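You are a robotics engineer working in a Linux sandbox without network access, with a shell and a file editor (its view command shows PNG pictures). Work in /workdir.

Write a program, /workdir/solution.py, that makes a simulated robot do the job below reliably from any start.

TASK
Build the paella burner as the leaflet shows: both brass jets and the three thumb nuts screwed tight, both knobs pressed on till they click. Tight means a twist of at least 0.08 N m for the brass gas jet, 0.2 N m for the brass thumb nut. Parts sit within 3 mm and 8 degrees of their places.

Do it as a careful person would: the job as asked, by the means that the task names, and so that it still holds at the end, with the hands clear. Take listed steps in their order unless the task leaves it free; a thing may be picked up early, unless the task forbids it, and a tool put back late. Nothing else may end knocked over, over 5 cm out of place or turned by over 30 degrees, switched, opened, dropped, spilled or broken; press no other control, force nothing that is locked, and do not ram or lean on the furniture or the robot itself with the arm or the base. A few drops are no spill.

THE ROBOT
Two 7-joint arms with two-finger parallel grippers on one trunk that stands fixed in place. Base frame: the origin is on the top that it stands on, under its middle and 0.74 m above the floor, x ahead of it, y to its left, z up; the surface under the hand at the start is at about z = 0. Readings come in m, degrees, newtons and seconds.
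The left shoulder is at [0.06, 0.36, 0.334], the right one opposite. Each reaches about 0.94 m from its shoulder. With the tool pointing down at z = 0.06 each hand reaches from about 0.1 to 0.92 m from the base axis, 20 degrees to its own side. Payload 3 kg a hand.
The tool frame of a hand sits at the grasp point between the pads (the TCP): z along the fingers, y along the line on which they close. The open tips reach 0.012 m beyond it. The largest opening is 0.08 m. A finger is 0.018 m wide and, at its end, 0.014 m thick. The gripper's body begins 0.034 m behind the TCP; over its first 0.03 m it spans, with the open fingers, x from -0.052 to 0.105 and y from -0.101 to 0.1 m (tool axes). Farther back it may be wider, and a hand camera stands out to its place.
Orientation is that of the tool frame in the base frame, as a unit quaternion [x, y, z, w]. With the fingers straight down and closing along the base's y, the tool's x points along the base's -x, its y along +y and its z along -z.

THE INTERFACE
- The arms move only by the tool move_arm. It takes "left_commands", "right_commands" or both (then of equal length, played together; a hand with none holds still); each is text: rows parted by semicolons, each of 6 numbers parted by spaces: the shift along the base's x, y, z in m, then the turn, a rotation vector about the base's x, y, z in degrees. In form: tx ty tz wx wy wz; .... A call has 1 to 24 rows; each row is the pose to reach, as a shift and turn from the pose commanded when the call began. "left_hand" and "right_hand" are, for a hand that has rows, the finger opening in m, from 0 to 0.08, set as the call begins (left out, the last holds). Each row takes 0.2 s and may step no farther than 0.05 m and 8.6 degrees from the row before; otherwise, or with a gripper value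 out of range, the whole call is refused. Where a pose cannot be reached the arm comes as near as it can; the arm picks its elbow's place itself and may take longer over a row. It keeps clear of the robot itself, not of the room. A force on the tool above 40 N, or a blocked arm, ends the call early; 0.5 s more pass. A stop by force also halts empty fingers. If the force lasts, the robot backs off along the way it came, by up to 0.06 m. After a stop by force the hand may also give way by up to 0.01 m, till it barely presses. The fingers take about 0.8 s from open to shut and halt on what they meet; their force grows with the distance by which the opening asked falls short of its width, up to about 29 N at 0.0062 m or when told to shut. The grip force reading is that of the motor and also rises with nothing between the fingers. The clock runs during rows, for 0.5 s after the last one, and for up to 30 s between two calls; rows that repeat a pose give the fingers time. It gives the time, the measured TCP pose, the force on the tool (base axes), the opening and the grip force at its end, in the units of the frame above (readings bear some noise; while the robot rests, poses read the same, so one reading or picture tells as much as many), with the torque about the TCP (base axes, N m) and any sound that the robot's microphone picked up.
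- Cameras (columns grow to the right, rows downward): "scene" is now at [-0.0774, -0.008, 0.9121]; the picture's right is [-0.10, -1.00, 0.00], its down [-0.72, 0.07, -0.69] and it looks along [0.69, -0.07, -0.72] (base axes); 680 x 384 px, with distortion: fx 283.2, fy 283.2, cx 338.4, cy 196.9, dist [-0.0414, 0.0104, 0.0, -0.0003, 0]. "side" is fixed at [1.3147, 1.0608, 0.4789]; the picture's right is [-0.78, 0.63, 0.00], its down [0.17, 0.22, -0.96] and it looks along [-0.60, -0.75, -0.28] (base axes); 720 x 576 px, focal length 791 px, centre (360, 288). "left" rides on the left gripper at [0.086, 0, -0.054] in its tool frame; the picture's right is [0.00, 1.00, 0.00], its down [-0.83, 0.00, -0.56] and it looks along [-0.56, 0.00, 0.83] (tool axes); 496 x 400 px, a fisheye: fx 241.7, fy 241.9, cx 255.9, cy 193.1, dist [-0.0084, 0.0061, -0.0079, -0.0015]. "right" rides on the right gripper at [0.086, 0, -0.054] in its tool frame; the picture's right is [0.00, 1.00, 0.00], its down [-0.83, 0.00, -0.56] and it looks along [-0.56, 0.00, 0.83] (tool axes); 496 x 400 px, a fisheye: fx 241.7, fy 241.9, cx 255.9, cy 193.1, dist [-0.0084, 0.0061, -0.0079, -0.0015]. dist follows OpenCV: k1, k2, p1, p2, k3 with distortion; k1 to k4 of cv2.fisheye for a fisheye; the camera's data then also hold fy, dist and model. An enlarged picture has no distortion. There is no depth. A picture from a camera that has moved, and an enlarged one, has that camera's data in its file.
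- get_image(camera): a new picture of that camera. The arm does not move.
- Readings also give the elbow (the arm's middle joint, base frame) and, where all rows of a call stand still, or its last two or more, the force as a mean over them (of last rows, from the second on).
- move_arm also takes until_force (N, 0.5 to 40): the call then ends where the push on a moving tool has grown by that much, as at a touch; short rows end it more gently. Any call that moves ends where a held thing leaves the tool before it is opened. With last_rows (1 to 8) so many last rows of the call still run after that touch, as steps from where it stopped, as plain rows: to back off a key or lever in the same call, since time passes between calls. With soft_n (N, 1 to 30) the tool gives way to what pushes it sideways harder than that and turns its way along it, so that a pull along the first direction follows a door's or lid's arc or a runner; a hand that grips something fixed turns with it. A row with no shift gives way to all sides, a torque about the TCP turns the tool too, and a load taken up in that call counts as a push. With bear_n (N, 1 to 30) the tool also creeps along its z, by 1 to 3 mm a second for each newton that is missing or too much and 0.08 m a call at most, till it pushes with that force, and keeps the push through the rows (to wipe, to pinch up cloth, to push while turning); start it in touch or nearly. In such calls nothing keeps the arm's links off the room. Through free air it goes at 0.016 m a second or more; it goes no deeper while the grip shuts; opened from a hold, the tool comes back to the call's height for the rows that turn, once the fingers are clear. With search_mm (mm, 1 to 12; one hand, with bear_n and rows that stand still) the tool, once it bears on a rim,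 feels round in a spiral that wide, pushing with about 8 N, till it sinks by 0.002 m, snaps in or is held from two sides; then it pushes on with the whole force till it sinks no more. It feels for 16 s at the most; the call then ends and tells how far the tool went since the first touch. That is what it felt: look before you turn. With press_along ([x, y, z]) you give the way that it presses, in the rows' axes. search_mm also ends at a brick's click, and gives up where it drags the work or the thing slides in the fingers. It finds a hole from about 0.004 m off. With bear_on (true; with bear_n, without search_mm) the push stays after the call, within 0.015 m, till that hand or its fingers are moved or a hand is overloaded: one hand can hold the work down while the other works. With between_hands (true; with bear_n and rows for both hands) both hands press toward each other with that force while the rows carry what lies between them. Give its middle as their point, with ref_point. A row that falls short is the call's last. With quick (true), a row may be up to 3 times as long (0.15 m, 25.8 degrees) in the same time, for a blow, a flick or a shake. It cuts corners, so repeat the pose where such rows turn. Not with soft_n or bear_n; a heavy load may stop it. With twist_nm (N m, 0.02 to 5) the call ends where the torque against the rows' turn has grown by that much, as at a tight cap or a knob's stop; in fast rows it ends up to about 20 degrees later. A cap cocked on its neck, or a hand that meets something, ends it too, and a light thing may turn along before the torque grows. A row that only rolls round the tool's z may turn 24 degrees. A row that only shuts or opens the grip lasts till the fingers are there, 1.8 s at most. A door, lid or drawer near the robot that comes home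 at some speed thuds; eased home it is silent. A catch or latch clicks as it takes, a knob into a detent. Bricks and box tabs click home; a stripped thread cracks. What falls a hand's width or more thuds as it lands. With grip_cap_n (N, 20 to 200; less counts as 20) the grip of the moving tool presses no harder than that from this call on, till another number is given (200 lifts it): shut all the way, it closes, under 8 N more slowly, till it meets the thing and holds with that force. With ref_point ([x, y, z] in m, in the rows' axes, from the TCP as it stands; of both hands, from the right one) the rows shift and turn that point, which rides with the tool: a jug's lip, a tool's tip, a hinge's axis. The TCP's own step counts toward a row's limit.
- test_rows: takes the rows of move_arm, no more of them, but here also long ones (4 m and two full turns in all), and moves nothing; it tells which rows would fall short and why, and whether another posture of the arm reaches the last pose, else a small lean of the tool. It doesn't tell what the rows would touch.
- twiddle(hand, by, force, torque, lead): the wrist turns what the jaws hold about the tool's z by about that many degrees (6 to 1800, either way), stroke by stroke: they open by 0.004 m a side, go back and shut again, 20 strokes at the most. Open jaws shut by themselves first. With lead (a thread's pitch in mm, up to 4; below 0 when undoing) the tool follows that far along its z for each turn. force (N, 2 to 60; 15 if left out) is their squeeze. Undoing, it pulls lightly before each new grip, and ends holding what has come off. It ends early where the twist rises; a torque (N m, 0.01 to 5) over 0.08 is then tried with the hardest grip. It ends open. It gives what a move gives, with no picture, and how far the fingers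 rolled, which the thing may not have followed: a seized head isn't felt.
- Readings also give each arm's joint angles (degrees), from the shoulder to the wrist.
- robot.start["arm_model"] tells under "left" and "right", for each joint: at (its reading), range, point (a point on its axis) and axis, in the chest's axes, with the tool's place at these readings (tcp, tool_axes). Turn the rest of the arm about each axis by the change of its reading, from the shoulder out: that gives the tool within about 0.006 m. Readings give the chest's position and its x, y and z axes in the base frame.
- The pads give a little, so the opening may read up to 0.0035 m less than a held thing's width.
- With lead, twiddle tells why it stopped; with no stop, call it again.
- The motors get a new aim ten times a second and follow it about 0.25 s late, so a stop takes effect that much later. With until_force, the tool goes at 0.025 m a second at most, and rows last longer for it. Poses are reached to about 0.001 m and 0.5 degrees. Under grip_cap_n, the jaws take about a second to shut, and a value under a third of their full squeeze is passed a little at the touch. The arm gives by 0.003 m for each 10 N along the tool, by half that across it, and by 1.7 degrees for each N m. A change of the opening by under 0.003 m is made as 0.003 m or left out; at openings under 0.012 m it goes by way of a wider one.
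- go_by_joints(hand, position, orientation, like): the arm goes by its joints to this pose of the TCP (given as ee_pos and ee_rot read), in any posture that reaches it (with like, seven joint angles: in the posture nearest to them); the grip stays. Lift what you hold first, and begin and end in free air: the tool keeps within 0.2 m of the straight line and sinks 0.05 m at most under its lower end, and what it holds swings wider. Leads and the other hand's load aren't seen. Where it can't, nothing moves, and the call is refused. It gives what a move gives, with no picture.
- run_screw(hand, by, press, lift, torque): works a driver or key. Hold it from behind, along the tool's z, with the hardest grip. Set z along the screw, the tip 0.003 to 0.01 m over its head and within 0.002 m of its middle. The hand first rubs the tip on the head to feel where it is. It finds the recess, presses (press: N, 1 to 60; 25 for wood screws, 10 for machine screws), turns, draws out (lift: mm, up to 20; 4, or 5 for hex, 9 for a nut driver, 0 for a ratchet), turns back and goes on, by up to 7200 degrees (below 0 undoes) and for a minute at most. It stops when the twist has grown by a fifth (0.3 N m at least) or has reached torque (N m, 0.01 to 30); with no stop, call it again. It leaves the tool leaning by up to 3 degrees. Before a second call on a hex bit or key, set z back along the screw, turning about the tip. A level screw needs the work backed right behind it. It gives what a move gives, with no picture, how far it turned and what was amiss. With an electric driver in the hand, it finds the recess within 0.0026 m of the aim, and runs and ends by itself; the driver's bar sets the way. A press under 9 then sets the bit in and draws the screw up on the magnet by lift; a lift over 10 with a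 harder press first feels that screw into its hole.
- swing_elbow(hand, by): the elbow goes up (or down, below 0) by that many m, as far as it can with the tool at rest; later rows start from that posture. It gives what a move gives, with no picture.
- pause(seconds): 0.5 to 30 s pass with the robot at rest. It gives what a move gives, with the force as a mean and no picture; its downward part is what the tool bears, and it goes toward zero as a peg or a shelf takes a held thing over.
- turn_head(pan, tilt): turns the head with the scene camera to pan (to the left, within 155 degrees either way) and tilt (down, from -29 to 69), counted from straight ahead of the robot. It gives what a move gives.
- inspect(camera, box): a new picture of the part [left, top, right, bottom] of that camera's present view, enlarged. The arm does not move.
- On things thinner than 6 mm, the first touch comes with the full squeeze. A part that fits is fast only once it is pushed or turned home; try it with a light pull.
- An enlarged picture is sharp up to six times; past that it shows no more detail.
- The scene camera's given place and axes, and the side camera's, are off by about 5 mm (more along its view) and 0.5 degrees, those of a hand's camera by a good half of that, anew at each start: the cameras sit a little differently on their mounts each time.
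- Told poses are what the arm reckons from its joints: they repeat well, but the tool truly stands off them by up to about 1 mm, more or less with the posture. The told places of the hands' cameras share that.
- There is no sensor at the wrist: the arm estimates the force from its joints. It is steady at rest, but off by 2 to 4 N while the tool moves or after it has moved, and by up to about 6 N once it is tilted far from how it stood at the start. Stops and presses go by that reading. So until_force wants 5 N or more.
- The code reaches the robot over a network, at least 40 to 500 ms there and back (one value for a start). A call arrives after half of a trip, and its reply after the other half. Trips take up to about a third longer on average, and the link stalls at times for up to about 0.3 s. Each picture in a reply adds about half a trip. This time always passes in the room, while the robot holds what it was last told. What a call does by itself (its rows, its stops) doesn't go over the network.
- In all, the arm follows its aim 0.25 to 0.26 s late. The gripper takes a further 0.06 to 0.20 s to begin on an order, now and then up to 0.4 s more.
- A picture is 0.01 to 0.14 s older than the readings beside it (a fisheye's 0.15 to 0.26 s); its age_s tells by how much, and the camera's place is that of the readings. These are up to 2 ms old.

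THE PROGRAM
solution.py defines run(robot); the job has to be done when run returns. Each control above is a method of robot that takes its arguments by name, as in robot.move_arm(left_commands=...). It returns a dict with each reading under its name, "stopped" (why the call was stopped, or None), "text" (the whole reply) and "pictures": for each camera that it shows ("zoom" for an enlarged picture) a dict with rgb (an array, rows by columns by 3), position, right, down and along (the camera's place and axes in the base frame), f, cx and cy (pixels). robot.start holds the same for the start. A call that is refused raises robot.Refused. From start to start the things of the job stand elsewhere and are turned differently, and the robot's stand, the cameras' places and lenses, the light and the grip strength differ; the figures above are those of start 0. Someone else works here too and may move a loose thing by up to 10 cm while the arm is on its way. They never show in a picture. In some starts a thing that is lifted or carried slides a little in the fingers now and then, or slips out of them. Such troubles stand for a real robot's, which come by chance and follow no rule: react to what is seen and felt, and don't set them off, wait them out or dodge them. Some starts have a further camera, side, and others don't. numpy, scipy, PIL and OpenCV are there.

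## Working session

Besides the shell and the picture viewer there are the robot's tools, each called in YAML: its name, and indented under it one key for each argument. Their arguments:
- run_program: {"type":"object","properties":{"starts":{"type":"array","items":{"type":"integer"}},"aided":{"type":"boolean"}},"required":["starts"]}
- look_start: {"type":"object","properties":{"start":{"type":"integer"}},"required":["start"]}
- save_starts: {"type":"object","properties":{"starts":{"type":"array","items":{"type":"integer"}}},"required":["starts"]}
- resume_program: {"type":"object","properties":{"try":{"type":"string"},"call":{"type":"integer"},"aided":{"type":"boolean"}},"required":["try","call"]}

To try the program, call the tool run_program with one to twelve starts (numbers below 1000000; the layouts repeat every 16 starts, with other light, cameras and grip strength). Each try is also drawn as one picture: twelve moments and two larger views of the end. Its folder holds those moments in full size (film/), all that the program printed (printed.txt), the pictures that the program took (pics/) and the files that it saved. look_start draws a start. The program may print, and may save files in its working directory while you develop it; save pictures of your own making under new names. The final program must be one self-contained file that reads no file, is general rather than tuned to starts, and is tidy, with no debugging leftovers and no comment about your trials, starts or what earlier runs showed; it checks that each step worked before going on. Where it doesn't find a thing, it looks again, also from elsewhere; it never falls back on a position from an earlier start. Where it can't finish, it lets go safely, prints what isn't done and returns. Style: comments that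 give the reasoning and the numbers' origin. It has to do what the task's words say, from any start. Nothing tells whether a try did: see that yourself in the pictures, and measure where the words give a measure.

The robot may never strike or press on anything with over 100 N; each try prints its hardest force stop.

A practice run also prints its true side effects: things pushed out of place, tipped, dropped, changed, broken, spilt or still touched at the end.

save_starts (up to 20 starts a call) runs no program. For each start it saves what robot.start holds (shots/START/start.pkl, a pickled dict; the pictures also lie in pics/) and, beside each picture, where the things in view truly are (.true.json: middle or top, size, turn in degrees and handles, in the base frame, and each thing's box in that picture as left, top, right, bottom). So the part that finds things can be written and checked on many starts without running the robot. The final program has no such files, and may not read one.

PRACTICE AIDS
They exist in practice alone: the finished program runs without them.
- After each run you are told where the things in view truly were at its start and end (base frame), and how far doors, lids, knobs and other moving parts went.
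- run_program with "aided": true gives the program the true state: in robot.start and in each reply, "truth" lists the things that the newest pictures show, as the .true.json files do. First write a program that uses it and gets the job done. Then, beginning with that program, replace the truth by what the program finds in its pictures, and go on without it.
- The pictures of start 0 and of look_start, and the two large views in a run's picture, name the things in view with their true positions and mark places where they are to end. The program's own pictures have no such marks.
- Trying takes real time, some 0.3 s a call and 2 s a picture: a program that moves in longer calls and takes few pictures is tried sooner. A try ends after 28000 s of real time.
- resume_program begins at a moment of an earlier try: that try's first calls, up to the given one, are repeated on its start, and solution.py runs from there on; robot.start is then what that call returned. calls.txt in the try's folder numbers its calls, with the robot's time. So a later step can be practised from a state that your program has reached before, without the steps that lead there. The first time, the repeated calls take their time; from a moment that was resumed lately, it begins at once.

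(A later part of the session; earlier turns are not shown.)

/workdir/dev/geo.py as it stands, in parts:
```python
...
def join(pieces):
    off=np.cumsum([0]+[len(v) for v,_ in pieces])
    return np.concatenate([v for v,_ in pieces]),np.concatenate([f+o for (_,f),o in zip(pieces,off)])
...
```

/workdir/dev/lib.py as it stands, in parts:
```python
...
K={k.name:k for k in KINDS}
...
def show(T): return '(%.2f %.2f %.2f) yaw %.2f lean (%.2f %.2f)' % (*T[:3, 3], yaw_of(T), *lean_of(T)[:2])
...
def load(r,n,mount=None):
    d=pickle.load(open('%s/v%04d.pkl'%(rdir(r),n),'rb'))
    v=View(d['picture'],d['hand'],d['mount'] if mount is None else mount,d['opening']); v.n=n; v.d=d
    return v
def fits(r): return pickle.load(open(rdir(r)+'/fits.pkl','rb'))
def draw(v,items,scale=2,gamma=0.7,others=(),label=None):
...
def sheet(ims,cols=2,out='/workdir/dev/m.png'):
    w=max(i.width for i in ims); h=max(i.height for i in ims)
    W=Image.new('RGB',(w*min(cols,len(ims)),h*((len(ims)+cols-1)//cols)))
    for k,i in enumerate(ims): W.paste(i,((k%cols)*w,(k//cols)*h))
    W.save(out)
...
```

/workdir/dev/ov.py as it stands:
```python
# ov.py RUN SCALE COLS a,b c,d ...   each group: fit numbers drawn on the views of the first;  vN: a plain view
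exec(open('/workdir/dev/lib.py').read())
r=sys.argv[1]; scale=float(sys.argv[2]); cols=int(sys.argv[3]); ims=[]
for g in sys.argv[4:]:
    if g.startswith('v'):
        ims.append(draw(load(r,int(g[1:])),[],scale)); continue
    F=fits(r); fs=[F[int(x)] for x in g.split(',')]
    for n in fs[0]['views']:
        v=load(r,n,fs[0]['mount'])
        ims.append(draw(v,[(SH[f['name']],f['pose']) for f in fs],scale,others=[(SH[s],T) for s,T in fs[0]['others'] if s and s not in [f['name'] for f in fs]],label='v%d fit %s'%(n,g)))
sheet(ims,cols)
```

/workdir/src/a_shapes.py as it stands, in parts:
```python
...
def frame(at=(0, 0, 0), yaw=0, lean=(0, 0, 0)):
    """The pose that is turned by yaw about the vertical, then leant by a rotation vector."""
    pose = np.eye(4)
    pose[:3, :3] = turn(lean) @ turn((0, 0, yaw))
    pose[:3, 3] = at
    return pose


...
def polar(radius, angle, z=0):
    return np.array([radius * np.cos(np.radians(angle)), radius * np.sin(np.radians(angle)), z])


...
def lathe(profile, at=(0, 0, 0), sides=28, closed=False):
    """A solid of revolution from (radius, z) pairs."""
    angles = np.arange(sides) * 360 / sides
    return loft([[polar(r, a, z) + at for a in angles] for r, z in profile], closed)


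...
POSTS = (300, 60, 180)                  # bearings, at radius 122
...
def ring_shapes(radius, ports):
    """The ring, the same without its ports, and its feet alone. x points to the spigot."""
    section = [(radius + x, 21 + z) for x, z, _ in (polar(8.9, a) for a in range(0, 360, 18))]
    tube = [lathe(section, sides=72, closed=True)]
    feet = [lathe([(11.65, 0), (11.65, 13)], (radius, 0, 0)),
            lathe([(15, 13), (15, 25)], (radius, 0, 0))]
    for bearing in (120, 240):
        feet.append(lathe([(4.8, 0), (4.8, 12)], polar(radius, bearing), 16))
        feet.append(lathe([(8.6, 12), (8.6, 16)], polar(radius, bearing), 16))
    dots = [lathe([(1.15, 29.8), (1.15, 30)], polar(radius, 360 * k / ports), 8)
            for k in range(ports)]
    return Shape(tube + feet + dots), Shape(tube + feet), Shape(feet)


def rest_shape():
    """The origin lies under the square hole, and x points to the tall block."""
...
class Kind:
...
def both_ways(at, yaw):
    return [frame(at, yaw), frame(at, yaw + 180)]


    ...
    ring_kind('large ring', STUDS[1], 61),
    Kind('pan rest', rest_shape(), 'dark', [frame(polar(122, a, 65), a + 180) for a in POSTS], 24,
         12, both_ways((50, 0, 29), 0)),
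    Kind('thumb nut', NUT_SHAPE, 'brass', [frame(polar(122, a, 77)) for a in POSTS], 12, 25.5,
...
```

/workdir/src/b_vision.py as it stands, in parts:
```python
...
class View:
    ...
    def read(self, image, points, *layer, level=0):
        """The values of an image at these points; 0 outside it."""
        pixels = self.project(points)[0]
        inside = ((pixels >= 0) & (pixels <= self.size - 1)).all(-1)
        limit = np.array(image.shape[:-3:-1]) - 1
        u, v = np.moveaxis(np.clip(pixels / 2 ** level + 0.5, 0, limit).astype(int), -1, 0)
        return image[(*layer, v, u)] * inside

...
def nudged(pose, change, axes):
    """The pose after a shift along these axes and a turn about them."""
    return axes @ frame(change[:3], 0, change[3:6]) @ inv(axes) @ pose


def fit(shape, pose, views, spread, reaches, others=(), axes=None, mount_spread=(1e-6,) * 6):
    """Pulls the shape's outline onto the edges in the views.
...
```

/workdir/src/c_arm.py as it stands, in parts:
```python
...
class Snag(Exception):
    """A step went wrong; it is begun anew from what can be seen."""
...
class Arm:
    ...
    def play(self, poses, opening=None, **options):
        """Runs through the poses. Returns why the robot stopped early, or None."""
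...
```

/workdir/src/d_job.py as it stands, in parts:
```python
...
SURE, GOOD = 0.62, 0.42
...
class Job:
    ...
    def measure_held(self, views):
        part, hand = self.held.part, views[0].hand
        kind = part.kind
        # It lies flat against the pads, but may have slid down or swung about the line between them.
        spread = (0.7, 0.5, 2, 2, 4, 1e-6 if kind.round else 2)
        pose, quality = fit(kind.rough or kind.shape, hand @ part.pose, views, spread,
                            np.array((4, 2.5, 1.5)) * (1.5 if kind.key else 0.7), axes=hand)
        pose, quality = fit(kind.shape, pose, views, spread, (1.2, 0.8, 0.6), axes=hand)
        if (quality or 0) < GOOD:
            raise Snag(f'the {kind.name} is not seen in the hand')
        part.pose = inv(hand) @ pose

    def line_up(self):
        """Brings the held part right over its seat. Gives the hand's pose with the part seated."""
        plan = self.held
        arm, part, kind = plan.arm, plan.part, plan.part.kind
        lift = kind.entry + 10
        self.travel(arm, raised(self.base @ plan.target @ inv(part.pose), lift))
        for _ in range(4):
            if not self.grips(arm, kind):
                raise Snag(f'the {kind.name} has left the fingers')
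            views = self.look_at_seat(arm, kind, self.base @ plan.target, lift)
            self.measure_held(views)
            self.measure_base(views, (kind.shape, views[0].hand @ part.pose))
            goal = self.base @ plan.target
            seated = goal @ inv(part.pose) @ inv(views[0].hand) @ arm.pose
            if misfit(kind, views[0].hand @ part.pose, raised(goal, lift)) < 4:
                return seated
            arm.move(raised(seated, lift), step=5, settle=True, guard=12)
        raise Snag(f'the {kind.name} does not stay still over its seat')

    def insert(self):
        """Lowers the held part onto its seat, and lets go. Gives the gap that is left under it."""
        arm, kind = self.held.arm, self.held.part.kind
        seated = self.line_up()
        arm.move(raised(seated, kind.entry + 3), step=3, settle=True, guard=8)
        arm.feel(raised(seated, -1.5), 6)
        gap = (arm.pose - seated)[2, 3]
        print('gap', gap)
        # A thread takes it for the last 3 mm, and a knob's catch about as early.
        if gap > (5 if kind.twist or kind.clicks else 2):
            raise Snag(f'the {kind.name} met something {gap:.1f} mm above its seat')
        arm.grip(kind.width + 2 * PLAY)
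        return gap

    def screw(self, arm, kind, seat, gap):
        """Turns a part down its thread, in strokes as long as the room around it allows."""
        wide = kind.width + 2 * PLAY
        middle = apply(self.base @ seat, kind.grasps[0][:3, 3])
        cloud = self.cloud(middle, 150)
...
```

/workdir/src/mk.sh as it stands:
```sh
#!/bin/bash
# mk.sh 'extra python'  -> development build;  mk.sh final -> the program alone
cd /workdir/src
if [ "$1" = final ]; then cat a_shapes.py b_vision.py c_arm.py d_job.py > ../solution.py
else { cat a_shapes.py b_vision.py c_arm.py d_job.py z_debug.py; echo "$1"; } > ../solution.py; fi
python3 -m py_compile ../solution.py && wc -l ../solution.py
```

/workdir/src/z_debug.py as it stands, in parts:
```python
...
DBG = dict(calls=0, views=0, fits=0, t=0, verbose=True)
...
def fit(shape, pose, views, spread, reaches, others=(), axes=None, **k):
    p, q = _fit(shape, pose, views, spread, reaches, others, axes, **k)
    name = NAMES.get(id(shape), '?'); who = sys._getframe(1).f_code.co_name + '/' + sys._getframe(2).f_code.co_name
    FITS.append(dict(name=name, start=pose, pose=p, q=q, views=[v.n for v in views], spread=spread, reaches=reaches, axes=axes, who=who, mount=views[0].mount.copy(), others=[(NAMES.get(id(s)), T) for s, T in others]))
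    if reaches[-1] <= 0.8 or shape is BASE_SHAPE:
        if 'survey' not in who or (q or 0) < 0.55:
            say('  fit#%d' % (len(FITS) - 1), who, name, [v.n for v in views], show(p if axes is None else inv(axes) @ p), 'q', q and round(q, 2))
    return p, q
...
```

View /workdir/dev/m.png

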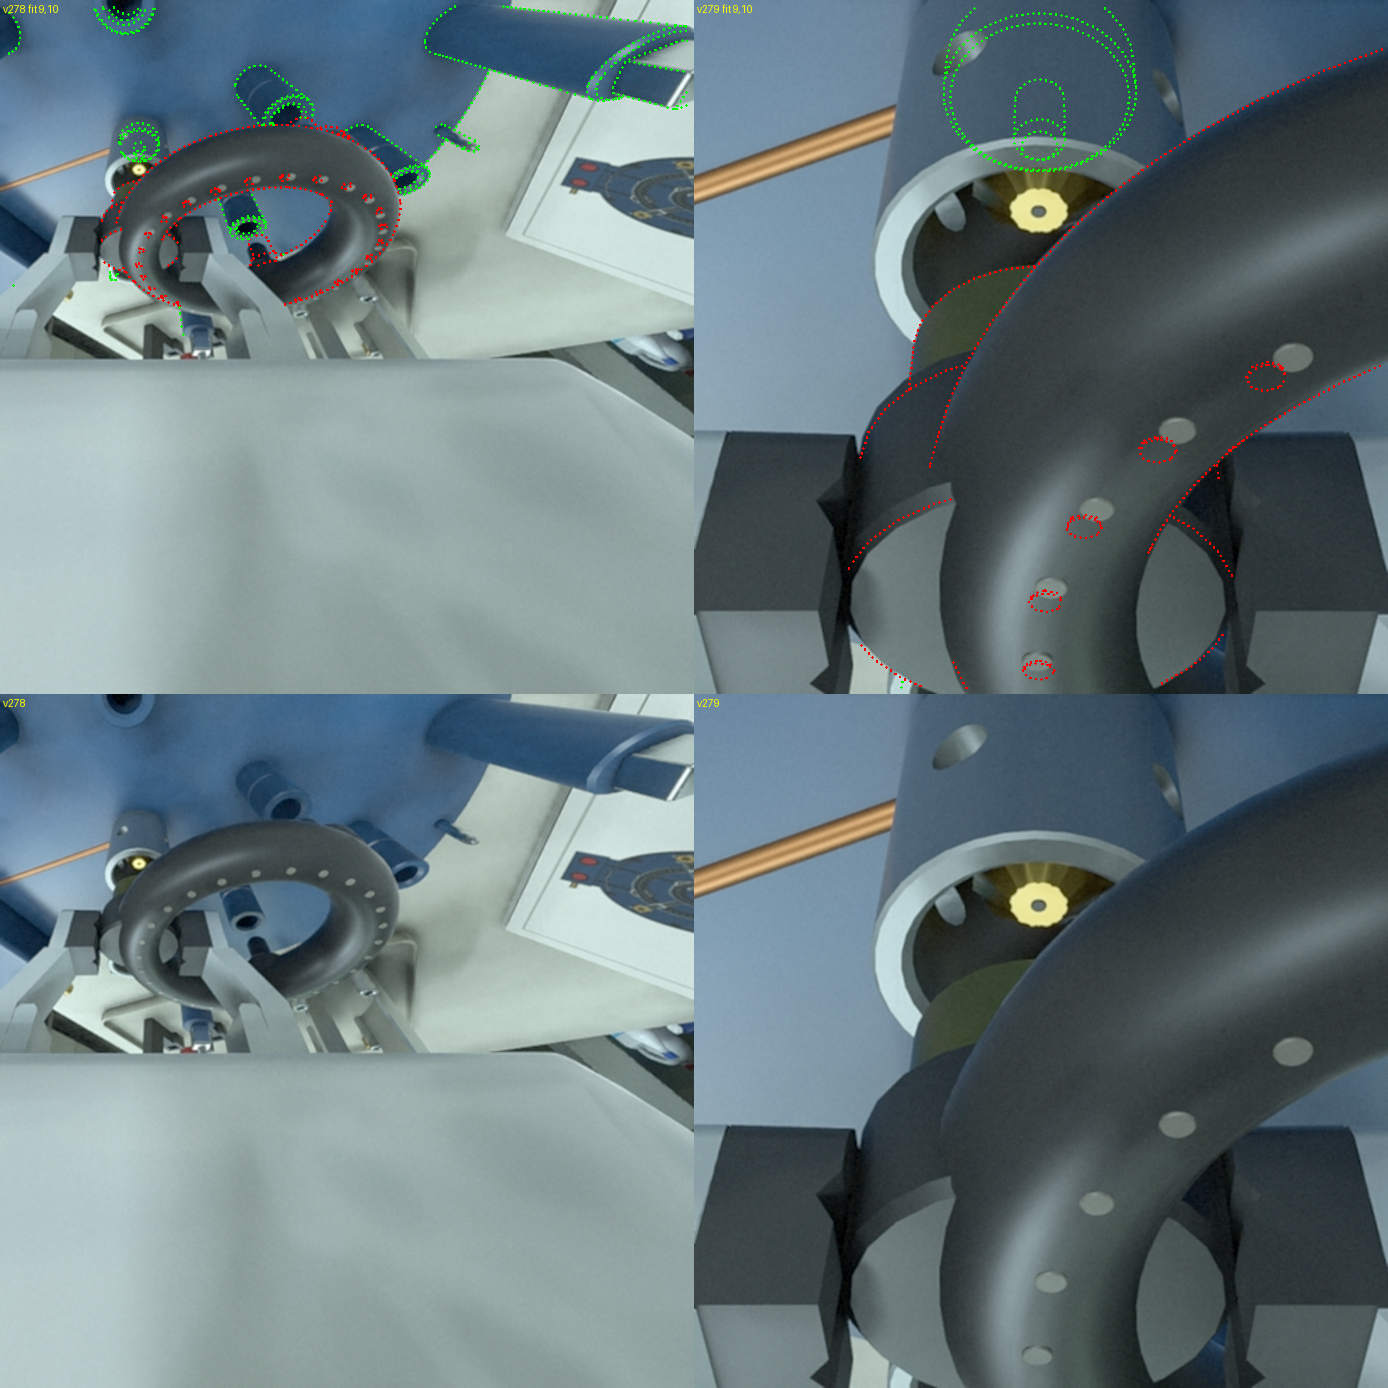

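```bash
cd /workdir/dev; cat > t14.py <<'EOF'
exec(open('/workdir/dev/lib.py').read())
F=fits('016'); f=F[8]; vs=[load('016',n) for n in f['views']]; kind=K['small ring']; hand=vs[0].hand
print(show(inv(hand)@f['start']),show(inv(hand)@f['pose']),f['q'])
for reaches in ((1.2,.8,.6),(2,1.2,.8,.6),(3,2,1.2,.8,.6)):
    p,q=fit(kind.shape,f['start'],vs,f['spread'],reaches,axes=hand)
    print(show(inv(hand)@p),q)
p,q=fit(kind.shape,f['start'],vs,f['spread'],(1.2,.8,.6),axes=hand)
sheet([draw(v,[(kind.shape,p)],1.8) for v in vs])
EOF
python3 t14.py
```

```text
(0.19 40.05 -26.62) yaw -90.11 lean (0.11 -0.10) (-1.08 39.49 -27.03) yaw -87.11 lean (-0.09 2.05) 0.6244444444444445
(-0.04 39.86 -26.36) yaw -90.03 lean (0.25 -0.02) 0.8900763358778626
(-0.04 39.86 -26.36) yaw -90.04 lean (0.24 -0.03) 0.8961832061068702
(-0.03 39.86 -26.36) yaw -90.04 lean (0.24 -0.03) 0.8902439024390244
```

View /workdir/dev/m.png

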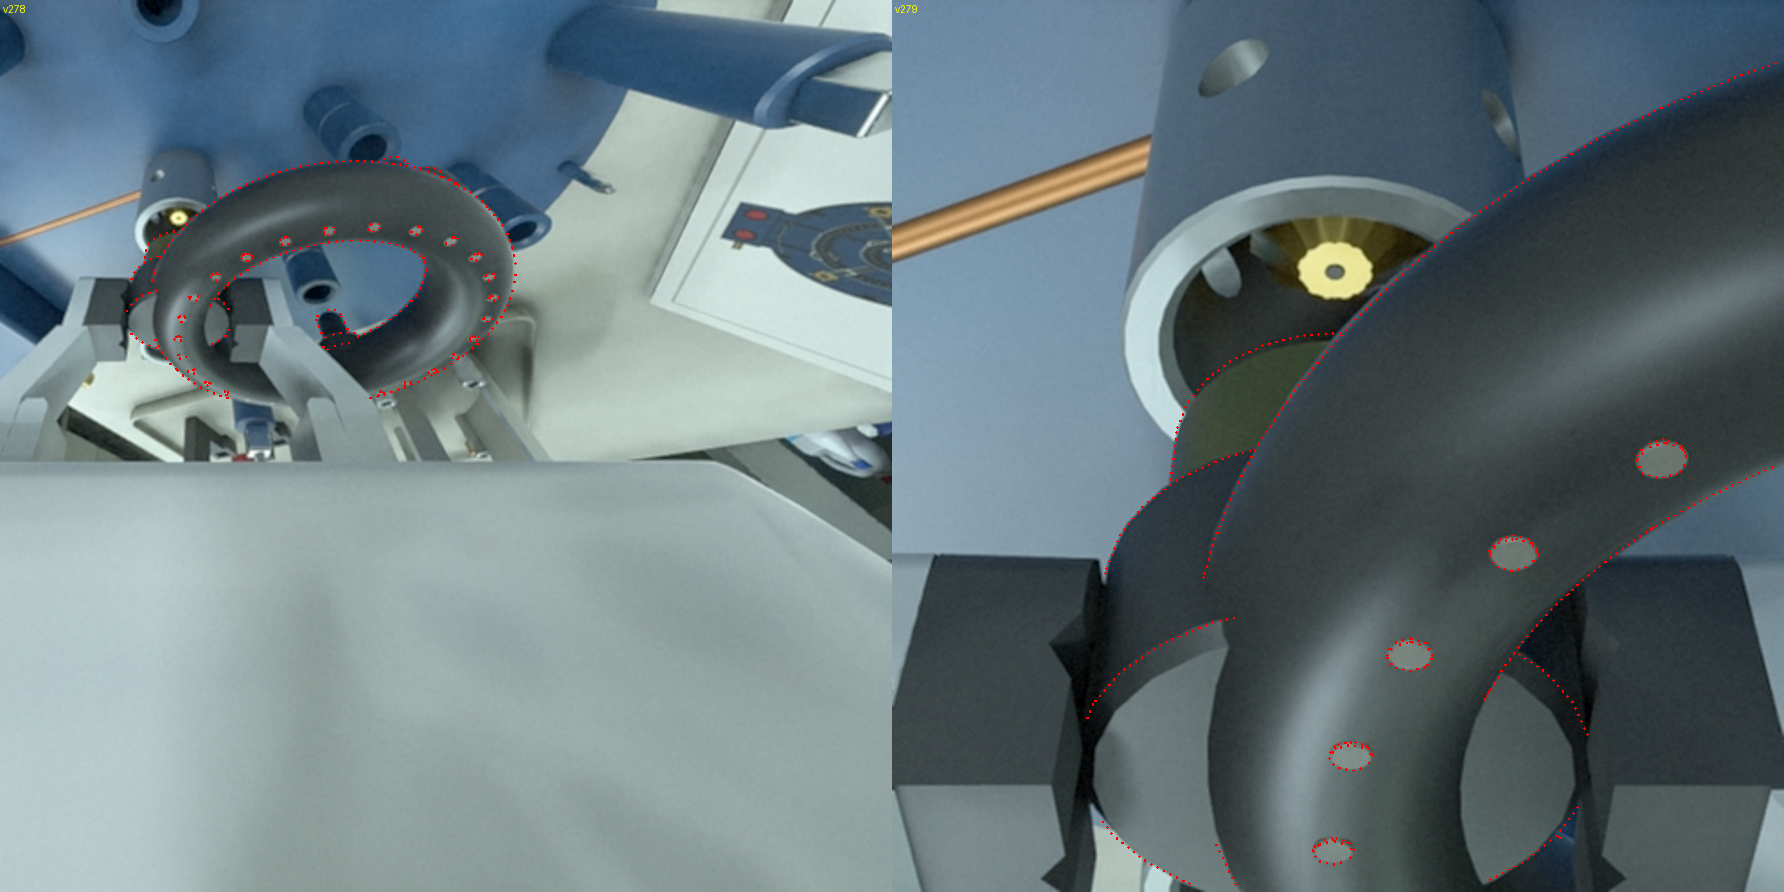

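```bash
cd /workdir/src; python3 - <<'EOF'
s=open('a_shapes.py').read()
s=s.replace('''    feet = [lathe([(11.65, 0), (11.65, 13)], (radius, 0, 0)),
            lathe([(15, 13), (15, 25)], (radius, 0, 0))]''','''    feet = [lathe([(10.8, 0), (11.65, 0.9), (11.65, 13)], (radius, 0, 0)),
            lathe([(15, 13), (15, 25), (14, 26)], (radius, 0, 0))]''')
open('a_shapes.py','w').write(s)
s=open('b_vision.py').read()
s+='''

def best_fit(shape, starts, views, spread, reaches, others=(), axes=None):
    """The best of the fits from these starts, which are tried till one is beyond doubt."""
    best = starts[0], 0
    for start in starts:
        pose, quality = fit(shape, start, views, spread, reaches, others, axes)
        best = max(best, (pose, quality or 0), key=lambda result: result[1])
        if best[1] > 0.8:
            break
    return best
'''
open('b_vision.py','w').write(s)
s=open('d_job.py').read()
old=s[s.index("        spread = (0.7, 0.5, 2, 2, 4"):s.index("    def line_up")]
new='''        starts = [nudged(hand @ part.pose, (0, 0, -slide, 0, swing, 0), hand)
                  for swing in (0, 5, -5, 10, -10) for slide in (0, 3, 6, 9)]
        spread = (0.7, 0.5, 2, 2, 3, 1e-6 if kind.round else 2)
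        pose, quality = best_fit(kind.shape, starts, views, spread, (2.5, 1.5, 1, 0.7, 0.6), axes=hand)
        if quality < SURE:
            raise Snag(f'the {kind.name} is not seen in the hand')
        part.pose = inv(hand) @ pose

'''
s=s.replace(old,new)
open('d_job.py','w').write(s)
s=open('z_debug.py').read()
s=s.replace("who = sys._getframe(1).f_code.co_name + '/' + sys._getframe(2).f_code.co_name","who = '/'.join(n for n in (sys._getframe(i).f_code.co_name for i in (1, 2, 3)) if n not in ('g', 'best_fit'))")
s=s.replace("if 'survey' not in who or (q or 0) < 0.55:","if 'detect' not in who and ('survey' not in who or (q or 0) < 0.6) or (q or 0) > 0.6 and 'detect' in who and DBG.get('detect'):")
open('z_debug.py','w').write(s)
EOF
./mk.sh "DBG['all']=1; RESUME='/workdir/runs/016_start1/c0274.pkl'"
```

```text
1258 ../solution.py
```

resume_program:
  try: "016_start1"
  call: 274

```text
start 1: the program ran to its end; ended at 743 s after 52 calls; force stops 0; side effects: pb rest2 is still touched; picture: runs/017_start1/film.png
truly, at the start (base frame, m): paella burner base middle [0.525, -0.075, 0.045], turned 90.0 degrees; air collar middle [0.657, -0.36, 0.022], turned 90.0 degrees; small burner ring middle [0.506, -0.386, 0.019], turned -30.0 degrees; air collar middle [0.657, -0.295, 0.022], turned 90.0 degrees; large burner ring middle [0.506, -0.384, 0.019], turned 30.0 degrees; iron pan rest middle [0.599, 0.178, 0.022], turned 90.0 degrees; wind guard middle [0.541, 0.199, 0.039], turned 90.0 degrees; iron pan rest middle [0.599, 0.3, 0.022], turned 90.0 degrees; wind guard middle [0.486, 0.199, 0.039], turned 90.0 degrees; iron pan rest middle [0.659, 0.178, 0.022], turned 90.0 degrees; wind guard middle [0.431, 0.199, 0.039],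 turned 90.0 degrees; brass gas jet middle [0.657, -0.475, 0.014], turned 90.0 degrees; red gas knob middle [0.659, 0.267, 0.015], turned 90.0 degrees; brass gas jet middle [0.657, -0.42, 0.014], turned 90.0 degrees; red gas knob middle [0.659, 0.329, 0.015], turned 90.0 degrees; brass thumb nut middle [0.545, 0.329, 0.012], turned 90.0 degrees
truly, at the end (base frame, m): paella burner base middle [0.525, -0.075, 0.045], turned 90.0 degrees; air collar middle [0.533, -0.095, 0.028], turned -179.0 degrees; small burner ring middle [0.501, -0.077, 0.05], turned -30.0 degrees; air collar middle [0.574, -0.031, 0.028], turned 180.0 degrees; large burner ring middle [0.501, -0.073, 0.05], turned 30.0 degrees; iron pan rest middle [0.599, 0.178, 0.022], turned 90.0 degrees; wind guard middle [0.541, 0.199, 0.039], turned 90.0 degrees; iron pan rest middle [0.599, 0.3, 0.022], turned 90.0 degrees; wind guard middle [0.486, 0.199, 0.039], turned 90.0 degrees; iron pan rest middle [0.545, -0.156, 0.092], turned -60.0 degrees; wind guard middle [0.431, 0.199, 0.039], turned 90.0 degrees; red gas knob middle [0.659, 0.267, 0.015], turned 90.0 degrees; red gas knob middle [0.659, 0.329, 0.015], turned 90.0 degrees; brass thumb nut middle [0.545, 0.329, 0.012], turned 90.0 degrees; brass thumb nut middle [0.488, 0.329, 0.012], turned 90.0 degrees; brass thumb nut middle [0.431, 0.329, 0.012], turned 90.0 degrees
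0) yaw 89.51 lean (-0.08 0.08) w 20.3 F [-0.9, -0.2, -0.7] T [0.02, -0.01, 0.03] []
[317 724s] move_arm left {'until_force': 10} (659.00 156.80 33.40) yaw 89.51 lean (-0.08 0.08) w 20.3 F [0.3, -0.3, -0.9] T [-0.3, -0.03, -0.02] []
[318 726s] move_arm left {'left_hand': 0.0} (659.00 156.90 33.40) yaw 89.51 lean (-0.08 0.08) w 12.1 F [0.6, -0.4, -0.9] T [-0.28, -0.06, 0.01] []
[319 727s] move_arm left {} (659.10 157.30 47.90) yaw 89.51 lean (-0.08 0.08) w 12.1 F [0.3, 1.0, -4.5] T [-0.18, 0.13, 0.03] []
[319 727s] picked w 12.1 (50.11 0.22 -29.03) yaw -179.85 lean (0.17 -0.11) q [19.2, 38.9, -0.6, 107.3, 0.9, 33.9, 107.6] grip 32.1
[319 727s] == checkpoint insert
[320 729s] move_arm left {} (657.70 157.30 146.90) yaw 89.51 lean (-0.08 0.24) w 12.1 F [-0.4, -1.1, -4.3] T [-0.07, -0.01, 0.02] []
[321 733s] move_arm left {} (532.90 -137.10 147.10) yaw -60.51 lean (0.02 0.26) w 12.1 F [1.7, 0.9, -3.8] T [-0.06, 0.31, 0.23] []
[322 736s] move_arm left {'until_force': 12} (533.40 -137.20 127.90) yaw -60.93 lean (-0.08 0.31) w 12.1 F [-1.0, 0.6, -3.0] T [-0.08, -0.14, 0.16] []
[324 736s]   fit#26 <genexpr>/fit pan rest [323, 324] (49.41 -0.39 -28.63) yaw 179.88 lean (-0.02 -0.02) q 0.97
[324 736s]   fit#27 <genexpr>/fit/measure_base base [323, 324] (498.05 -74.90 -0.21) yaw -0.09 lean (0.00 0.01) q 0.96
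[325 739s] move_arm left {'until_force': 8} (534.10 -137.90 120.60) yaw -59.90 lean (-0.06 -0.10) w 12.1 F [0.1, 0.5, -3.0] T [-0.14, -0.03, -0.16] []
[326 742s] move_arm left {'until_force': 6} (534.50 -137.10 102.90) yaw -59.90 lean (-0.06 -0.10) w 12.1 F [-0.5, -0.5, -1.0] T [0.16, -0.08, 0.09] ["stopped in row 15 (left hand): the force on the tool changed by as much as was asked; the commanded pose now lies on the row's line, as far along as the tool got"]
gap 9.471497646453372
Traceback (most recent call last):
  File "solution.py", line 1252, in run
    try: _run(robot)
         ~~~~^^^^^^^
  File "solution.py", line 1164, in run
    job.build()
    ~~~~~~~~~^^
  File "solution.py", line 1158, in build
    self.install(kind)
    ~~~~~~~~~~~~^^^^^^
  File "solution.py", line 1228, in g
    r = f(self, *a, **k)
  File "solution.py", line 1145, in install
    gap = self.insert()
  File "solution.py", line 1228, in g
    r = f(self, *a, **k)
  File "solution.py", line 1060, in insert
    raise Snag(f'the {kind.name} met something {gap:.1f} mm above its seat')
<run_path>.Snag: the pan rest met something 9.5 mm above its seat
[326 742s] real time 99 cpu 4 views 14
```

```bash
cd /workdir/runs/017*; cut -c1-200 printed.txt | sed 's/move_arm //' | head -90
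```

```text
[274 0s] == checkpoint small ring
[274 0s] == checkpoint insert
[275 645s] right {} (537.50 -404.60 145.20) yaw 59.49 lean (-0.14 -0.21) w 29.3 F [-1.8, -1.3, 0.2] T [0.17, -0.37, 0.05] []
[276 647s] right {} (532.70 -94.90 144.00) yaw 59.75 lean (0.10 0.06) w 29.3 F [-5.1, -1.1, 0.4] T [0.33, -0.85, 0.17] []
[277 651s] right {'until_force': 12} (533.40 -94.50 83.90) yaw 59.75 lean (0.10 0.06) w 29.3 F [-4.2, -1.7, -0.5] T [0.37, -0.69, 0.23] []
[279 651s]   fit#0 <genexpr>/fit small ring [278, 279] (-0.14 39.87 -26.43) yaw -90.02 lean (0.24 0.14) q 0.92
[279 651s]   fit#1 <genexpr>/fit/measure_base base [278, 279] (498.95 -75.06 0.04) yaw -0.56 lean (0.00 -0.01) q 0.8
[280 654s] right {'until_force': 8} (533.40 -95.20 76.50) yaw 59.33 lean (0.16 -0.04) w 29.3 F [-2.4, -1.4, -0.9] T [0.35, -0.54, 0.35] []
[281 658s] right {'until_force': 6} (533.60 -95.60 61.60) yaw 59.33 lean (0.16 -0.04) w 29.3 F [-2.4, -2.3, 2.8] T [0.22, -0.45, 0.12] []
gap -0.03954498714822563
[282 659s] right {'right_hand': 0.038} (533.20 -95.60 59.80) yaw 59.33 lean (-0.14 -0.21) w 38.3 F [-2.3, -0.4, 1.3] T [0.25, -0.39, 0.19] []
[283 660s] right {'right_hand': 0.038} (533.30 -95.60 60.00) yaw 59.33 lean (-0.14 -0.21) w 38.3 F [-2.2, -0.3, 1.3] T [0.23, -0.39, 0.2] []
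[284 662s] right {} (532.50 -95.30 95.20) yaw 59.33 lean (-0.14 -0.21) w 38.3 F [-2.2, -2.1, 1.7] T [0.4, -0.38, -0.02] []
[286 662s]   fit#2 <genexpr>/fit/measure_base base [285, 286] (498.92 -75.22 0.11) yaw -0.50 lean (0.03 -0.03) q 0.84
[286 662s]   fit#3 <genexpr>/fit/check small ring [285, 286] (499.10 -75.27 35.20) yaw -30.73 lean (0.09 0.13) q 0.96
check small ring 0.38672129133056793 0.9598732840549102
[286 662s] == checkpoint large ring
[287 665s] right {} (533.10 -95.10 130.00) yaw 59.33 lean (-0.09 -0.31) w 38.3 F [-3.5, -1.0, 2.1] T [0.37, -0.53, -0.01] []
[288 668s] right {'right_hand': 0.08} (506.40 -383.30 189.90) yaw -2.98 lean (0.11 -0.00) w 79.9 F [-1.7, -1.4, 1.4] T [0.28, -0.18, 0.07] []
[289 668s]   fit#5 <genexpr>/fit/measure_loose large ring [289] (503.94 -384.87 3.97) yaw 29.44 lean (0.18 -0.18) q 0.94
[289 668s] pick large ring right seat 0 merit 4.1 (580.49 -341.70 30.85) yaw -60.56 lean (0.18 -0.18) -> (575.47 -31.93 61.68) yaw -60.50 lean (0.03 -0.03)
[290 671s] right {'right_hand': 0.038} (580.20 -342.00 129.60) yaw -60.51 lean (-0.12 -0.20) w 37.6 F [-2.6, 0.4, -0.2] T [0.07, -0.48, 0.33] []
[291 675s] right {'until_force': 12} (580.40 -341.90 66.20) yaw -60.26 lean (-0.12 -0.20) w 37.6 F [-3.4, -2.0, -0.3] T [0.38, -0.35, 0.11] []
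[292 675s]   fit#7 <genexpr>/fit/measure_loose large ring [292] (502.91 -384.77 3.83) yaw 29.44 lean (-0.06 -0.11) q 0.91
[292 675s]   fit#9 <genexpr>/fit/measure_loose large ring [289, 292] (503.83 -384.83 4.11) yaw 29.45 lean (0.11 -0.05) q 0.88
[293 677s] right {'until_force': 12} (580.50 -342.10 55.60) yaw -60.26 lean (-0.12 -0.20) w 37.6 F [-1.7, -2.3, 1.0] T [0.37, -0.4, 0.18] []
[294 680s] right {'until_force': 10} (580.60 -341.80 30.80) yaw -60.26 lean (-0.12 -0.20) w 37.6 F [-2.2, -0.7, 0.1] T [0.23, -0.4, 0.17] []
[295 681s] right {'right_hand': 0.0} (580.30 -341.80 30.90) yaw -60.67 lean (-0.08 0.31) w 29.7 F [-1.8, 0.1, 0.5] T [0.1, -0.24, 0.16] []
[296 682s] right {} (580.50 -341.70 45.70) yaw -60.67 lean (0.14 -0.21) w 29.7 F [-1.9, -0.9, -3.7] T [0.35, -0.54, 0.05] []
[296 682s] picked w 29.7 (0.09 -87.81 -27.27) yaw 90.12 lean (0.41 -0.01) q [4.4, 26.5, -2.0, 132.1, 2.9, 21.2, 60.5] grip 31.6
[296 682s] == checkpoint insert
[297 684s] right {} (580.50 -341.20 145.90) yaw -60.67 lean (0.14 -0.21) w 29.7 F [-1.4, -1.5, -2.7] T [0.49, -0.54, -0.06] []
[298 686s] right {} (575.20 -31.60 144.90) yaw -60.41 lean (0.03 0.51) w 29.7 F [-2.6, -0.5, -2.6] T [0.31, -0.52, 0.15] []
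[299 690s] right {'until_force': 12} (575.80 -31.70 83.60) yaw -60.93 lean (-0.06 0.57) w 29.7 F [-1.8, -0.8, -3.1] T [0.49, -0.6, 0.1] []
[301 690s]   fit#10 <genexpr>/fit large ring [300, 301] (-0.24 -88.05 -27.31) yaw 90.25 lean (0.38 -0.03) q 0.92
[301 690s]   fit#11 <genexpr>/fit/measure_base base [300, 301] (498.37 -74.66 -0.08) yaw -0.56 lean (0.03 -0.02) q 0.72
[302 694s] right {'until_force': 8} (576.30 -32.40 76.40) yaw -60.93 lean (-0.06 0.57) w 29.7 F [-1.4, -0.6, -2.6] T [0.37, -0.49, 0.3] []
[303 697s] right {'until_force': 6} (575.70 -31.60 61.50) yaw -60.77 lean (-0.06 0.57) w 29.7 F [-3.7, -1.4, 0.2] T [0.43, -0.67, 0.15] ["stopped in row 11 (right hand): the force on the tool
gap -0.1882207085353116
[304 698s] right {'right_hand': 0.038} (575.60 -31.50 61.50) yaw -60.83 lean (-0.20 0.12) w 37.6 F [-2.5, -1.8, 2.1] T [0.46, -0.44, 0.07] []
[305 699s] right {'right_hand': 0.038} (575.50 -31.50 61.40) yaw -60.83 lean (-0.20 0.12) w 37.6 F [-2.7, -1.6, 2.0] T [0.43, -0.47, 0.07] []
[306 702s] right {} (575.10 -31.40 96.70) yaw -60.83 lean (-0.20 0.12) w 37.6 F [-2.3, 0.6, 0.4] T [0.12, -0.27, -0.06] []
[308 702s]   fit#12 <genexpr>/fit/measure_base base [307, 308] (498.17 -74.48 -0.15) yaw -0.56 lean (0.02 -0.01) q 0.75
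[308 702s]   fit#13 <genexpr>/fit/check large ring [307, 308] (498.64 -74.23 34.96) yaw 29.49 lean (0.06 0.03) q 0.94
check large ring 0.6147634898754512 0.9384288747346072
[308 702s] == checkpoint pan rest
[309 704s] right {} (575.20 -31.90 129.80) yaw -60.83 lean (-0.20 0.12) w 37.6 F [-1.3, -2.0, 1.5] T [0.54, -0.16, -0.06] []
[310 708s] right {} (339.40 -520.00 320.10) yaw -30.02 lean (0.14 0.08) w 37.6 F [-2.3, -0.8, 0.7] T [0.28, -0.32, 0.09] []
[311 712s] left {'left_hand': 0.08} (659.30 177.40 189.90) yaw -16.91 lean (-0.34 0.05) w 79.9 F [-0.7, -0.2, -2.4] T [-0.16, -0.16, 0.2] []
[312 712s]   fit#15 <genexpr>/fit/measure_loose pan rest [312] (600.09 329.23 3.59) yaw -90.74 lean (0.29 0.17) q 0.7
[312 712s]   fit#17 <genexpr>/fit/measure_loose pan rest [312] (658.84 206.91 4.20) yaw -90.43 lean (0.07 0.11) q 0.91
[312 712s]   fit#19 <genexpr>/fit/measure_loose pan rest [312] (598.60 207.43 5.36) yaw -90.47 lean (0.12 0.01) q 0.89
[312 712s]   fit#21 <genexpr>/fit/measure_loose knob [312] (659.42 267.16 3.14) yaw -0.25 lean (0.07 -0.09) q 0.74
[312 712s] pick pan rest left seat 0 merit 6.3 (658.52 156.87 33.14) yaw 89.57 lean (0.07 0.11) -> (533.55 -137.22 93.83) yaw -60.56 lean (0.02 -0.01)
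[313 716s] left {'left_hand': 0.02} (659.00 157.20 129.90) yaw 89.68 lean (-0.24 0.08) w 20.3 F [-0.1, -0.6, -1.7] T [0.08, -0.15, -0.12] []
[314 720s] left {'until_force': 12} (658.40 157.20 67.80) yaw 89.51 lean (-0.08 0.08) w 20.3 F [-1.0, 0.8, -0.3] T [-0.05, -0.04, 0.03] []
[315 720s]   fit#23 <genexpr>/fit/measure_loose pan rest [315] (658.92 206.61 4.88) yaw -90.35 lean (0.06 0.12) q 0.85
[315 720s]   fit#25 <genexpr>/fit/measure_loose pan rest [312, 315] (658.86 206.97 4.30) yaw -90.34 lean (0.03 0.25) q 0.9
[316 722s] left {'until_force': 12} (658.90 157.20 58.20) yaw 89.51 lean (-0.08 0.08) w 20.3 F [-0.9, -0.2, -0.7] T [0.02, -0.01, 0.03] []
[317 724s] left {'until_force': 10} (659.00 156.80 33.40) yaw 89.51 lean (-0.08 0.08) w 20.3 F [0.3, -0.3, -0.9] T [-0.3, -0.03, -0.02] []
[318 726s] left {'left_hand': 0.0} (659.00 156.90 33.40) yaw 89.51 lean (-0.08 0.08) w 12.1 F [0.6, -0.4, -0.9] T [-0.28, -0.06, 0.01] []
[319 727s] left {} (659.10 157.30 47.90) yaw 89.51 lean (-0.08 0.08) w 12.1 F [0.3, 1.0, -4.5] T [-0.18, 0.13, 0.03] []
[319 727s] picked w 12.1 (50.11 0.22 -29.03) yaw -179.85 lean (0.17 -0.11) q [19.2, 38.9, -0.6, 107.3, 0.9, 33.9, 107.6] grip 32.1
[319 727s] == checkpoint insert
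[320 729s] left {} (657.70 157.30 146.90) yaw 89.51 lean (-0.08 0.24) w 12.1 F [-0.4, -1.1, -4.3] T [-0.07, -0.01, 0.02] []
[321 733s] left {} (532.90 -137.10 147.10) yaw -60.51 lean (0.02 0.26) w 12.1 F [1.7, 0.9, -3.8] T [-0.06, 0.31, 0.23] []
[322 736s] left {'until_force': 12} (533.40 -137.20 127.90) yaw -60.93 lean (-0.08 0.31) w 12.1 F [-1.0, 0.6, -3.0] T [-0.08, -0.14, 0.16] []
[324 736s]   fit#26 <genexpr>/fit pan rest [323, 324] (49.41 -0.39 -28.63) yaw 179.88 lean (-0.02 -0.02) q 0.97
[324 736s]   fit#27 <genexpr>/fit/measure_base base [323, 324] (498.05 -74.90 -0.21) yaw -0.09 lean (0.00 0.01) q 0.96
[325 739s] left {'until_force': 8} (534.10 -137.90 120.60) yaw -59.90 lean (-0.06 -0.10) w 12.1 F [0.1, 0.5, -3.0] T [-0.14, -0.03, -0.16] []
[326 742s] left {'until_force': 6} (534.50 -137.10 102.90) yaw -59.90 lean (-0.06 -0.10) w 12.1 F [-0.5, -0.5, -1.0] T [0.16, -0.08, 0.09] ["stopped in row 15 (left hand): the force on the to
gap 9.471497646453372
Traceback (most recent call last):
  File "solution.py", line 1252, in run
    try: _run(robot)
         ~~~~^^^^^^^
  File "solution.py", line 1164, in run
    job.build()
    ~~~~~~~~~^^
  File "solution.py", line 1158, in build
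    self.install(kind)
    ~~~~~~~~~~~~^^^^^^
  File "solution.py", line 1228, in g
    r = f(self, *a, **k)
  File "solution.py", line 1145, in install
    gap = self.insert()
  File "solution.py", line 1228, in g
    r = f(self, *a, **k)
  File "solution.py", line 1060, in insert
    raise Snag(f'the {kind.name} met something {gap:.1f} mm above its seat')
```

```bash
cd /workdir/dev; sed -i "s/for i in (1, 2, 3)) if n not in ('g', 'best_fit'))/for i in (2, 3, 4, 5)) if n not in ('g', 'best_fit', 'fit'))[:40]/; s/(sys._getframe(i).f_code.co_name for i in (2, 3, 4, 5))/[sys._getframe(i).f_code.co_name for i in (1, 2, 3, 4)]/" ../src/z_debug.py; grep -n "who =" ../src/z_debug.py; python3 ov.py 017 1.4 2 26,27 v323 v324
```

```text
37:    name = NAMES.get(id(shape), '?'); who = '/'.join(n for n in [sys._getframe(i).f_code.co_name for i in (1, 2, 3, 4)] if n not in ('g', 'best_fit', 'fit'))[:40]
```

View /workdir/dev/m.png

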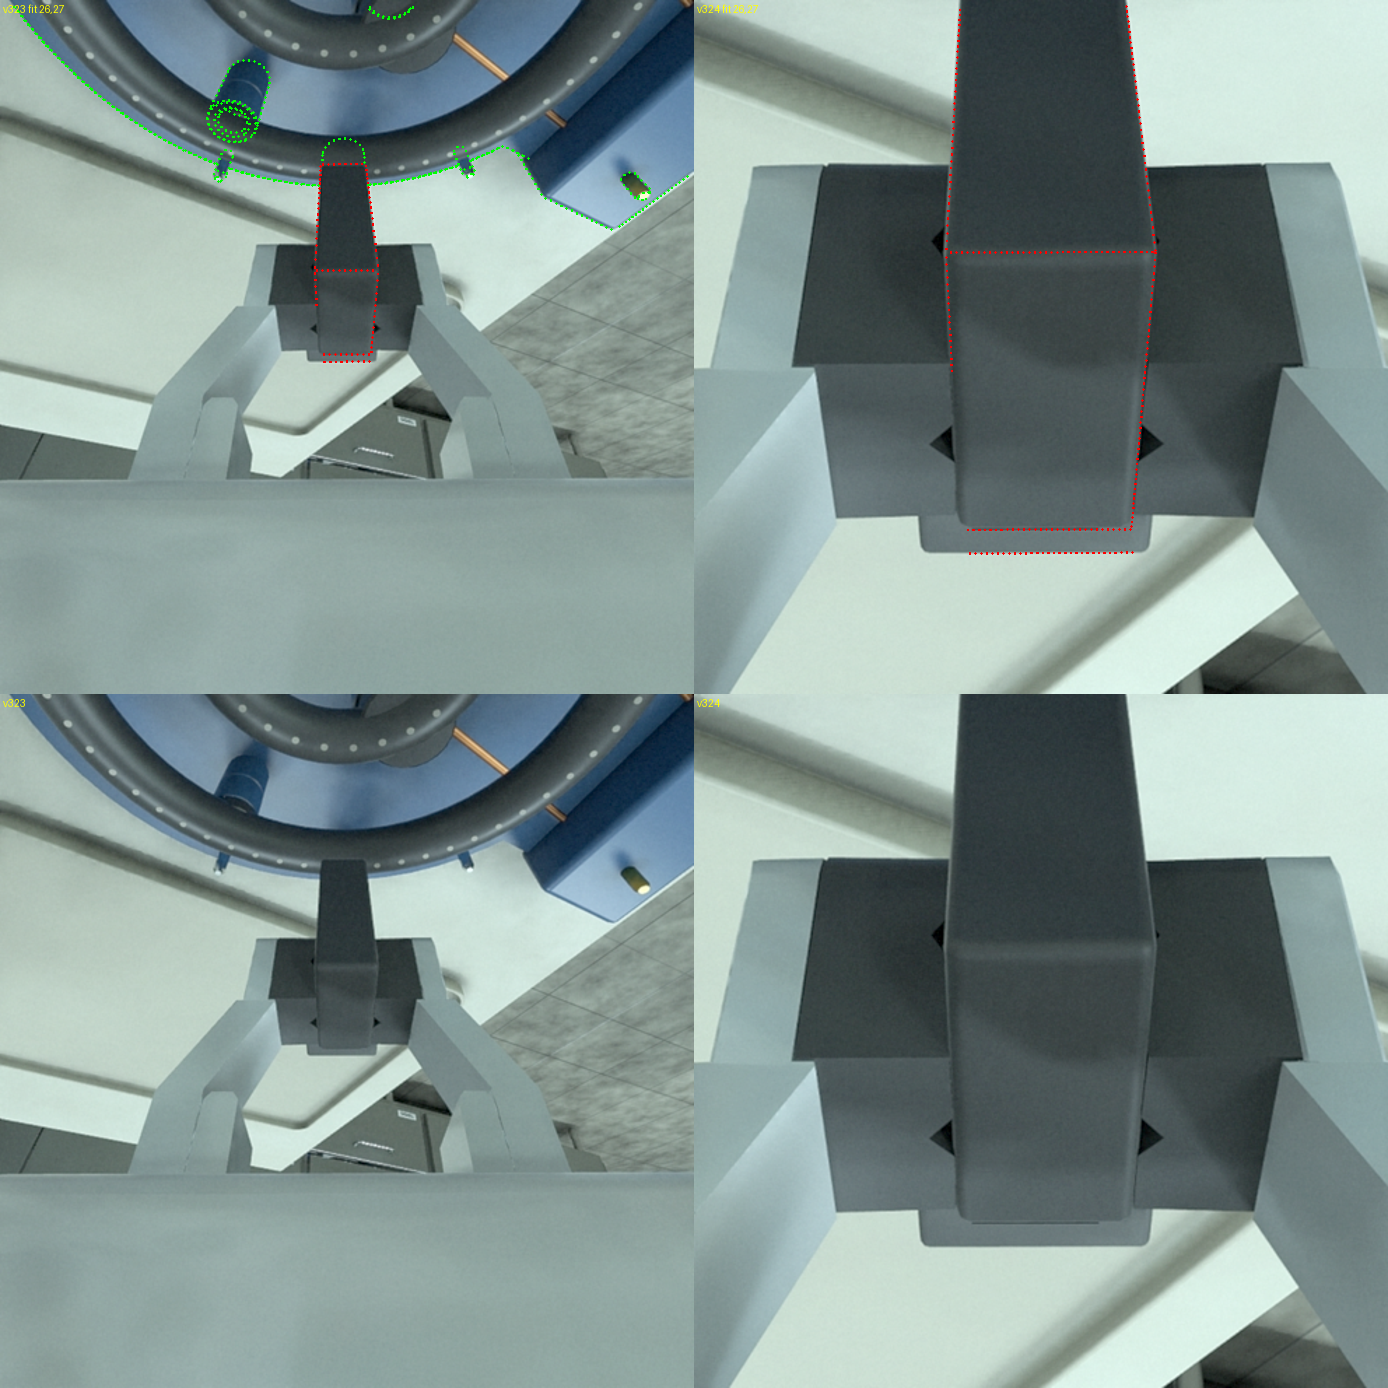

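```bash
cd /workdir/src; python3 - <<'EOF'
s=open('a_shapes.py').read()
s=s.replace('''    Kind('pan rest', rest_shape(), 'dark', [frame(polar(122, a, 65), a + 180) for a in POSTS], 24,
         12, both_ways((50, 0, 29), 0)),''','''    # Held by its head, with the block away from the camera, a rest hides neither hole nor post.
    Kind('pan rest', rest_shape(), 'dark', [frame(polar(122, a, 65), a + 180) for a in POSTS], 24,
         23.5, [frame((0, 0, 14.5))]),''')
open('a_shapes.py','w').write(s)
s=open('d_job.py').read()
s=s.replace('''        gap = (arm.pose - seated)[2, 3]
        print('gap', gap)
        # A thread takes it for the last 3 mm, and a knob's catch about as early.
        if gap > (5 if kind.twist or kind.clicks else 2):
''','''        # A thread takes it for the last 3 mm, and a knob's catch about as early.
        allowed = 5 if kind.twist or kind.clicks else 2
        if (arm.pose - seated)[2, 3] > allowed:
            print('search from', (arm.pose - seated)[:3, 3])
            arm.play([arm.aim] * 2, bear_n=8, search_mm=3)
            arm.aim = arm.pose
        gap = (arm.pose - seated)[2, 3]
        print('gap', gap, (arm.pose - seated)[:2, 3])
        if gap > allowed:
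''')
open('d_job.py','w').write(s)
EOF
./mk.sh "DBG['all']=1; RESUME='/workdir/runs/017_start1/c0308.pkl'"
```

```text
1264 ../solution.py
```

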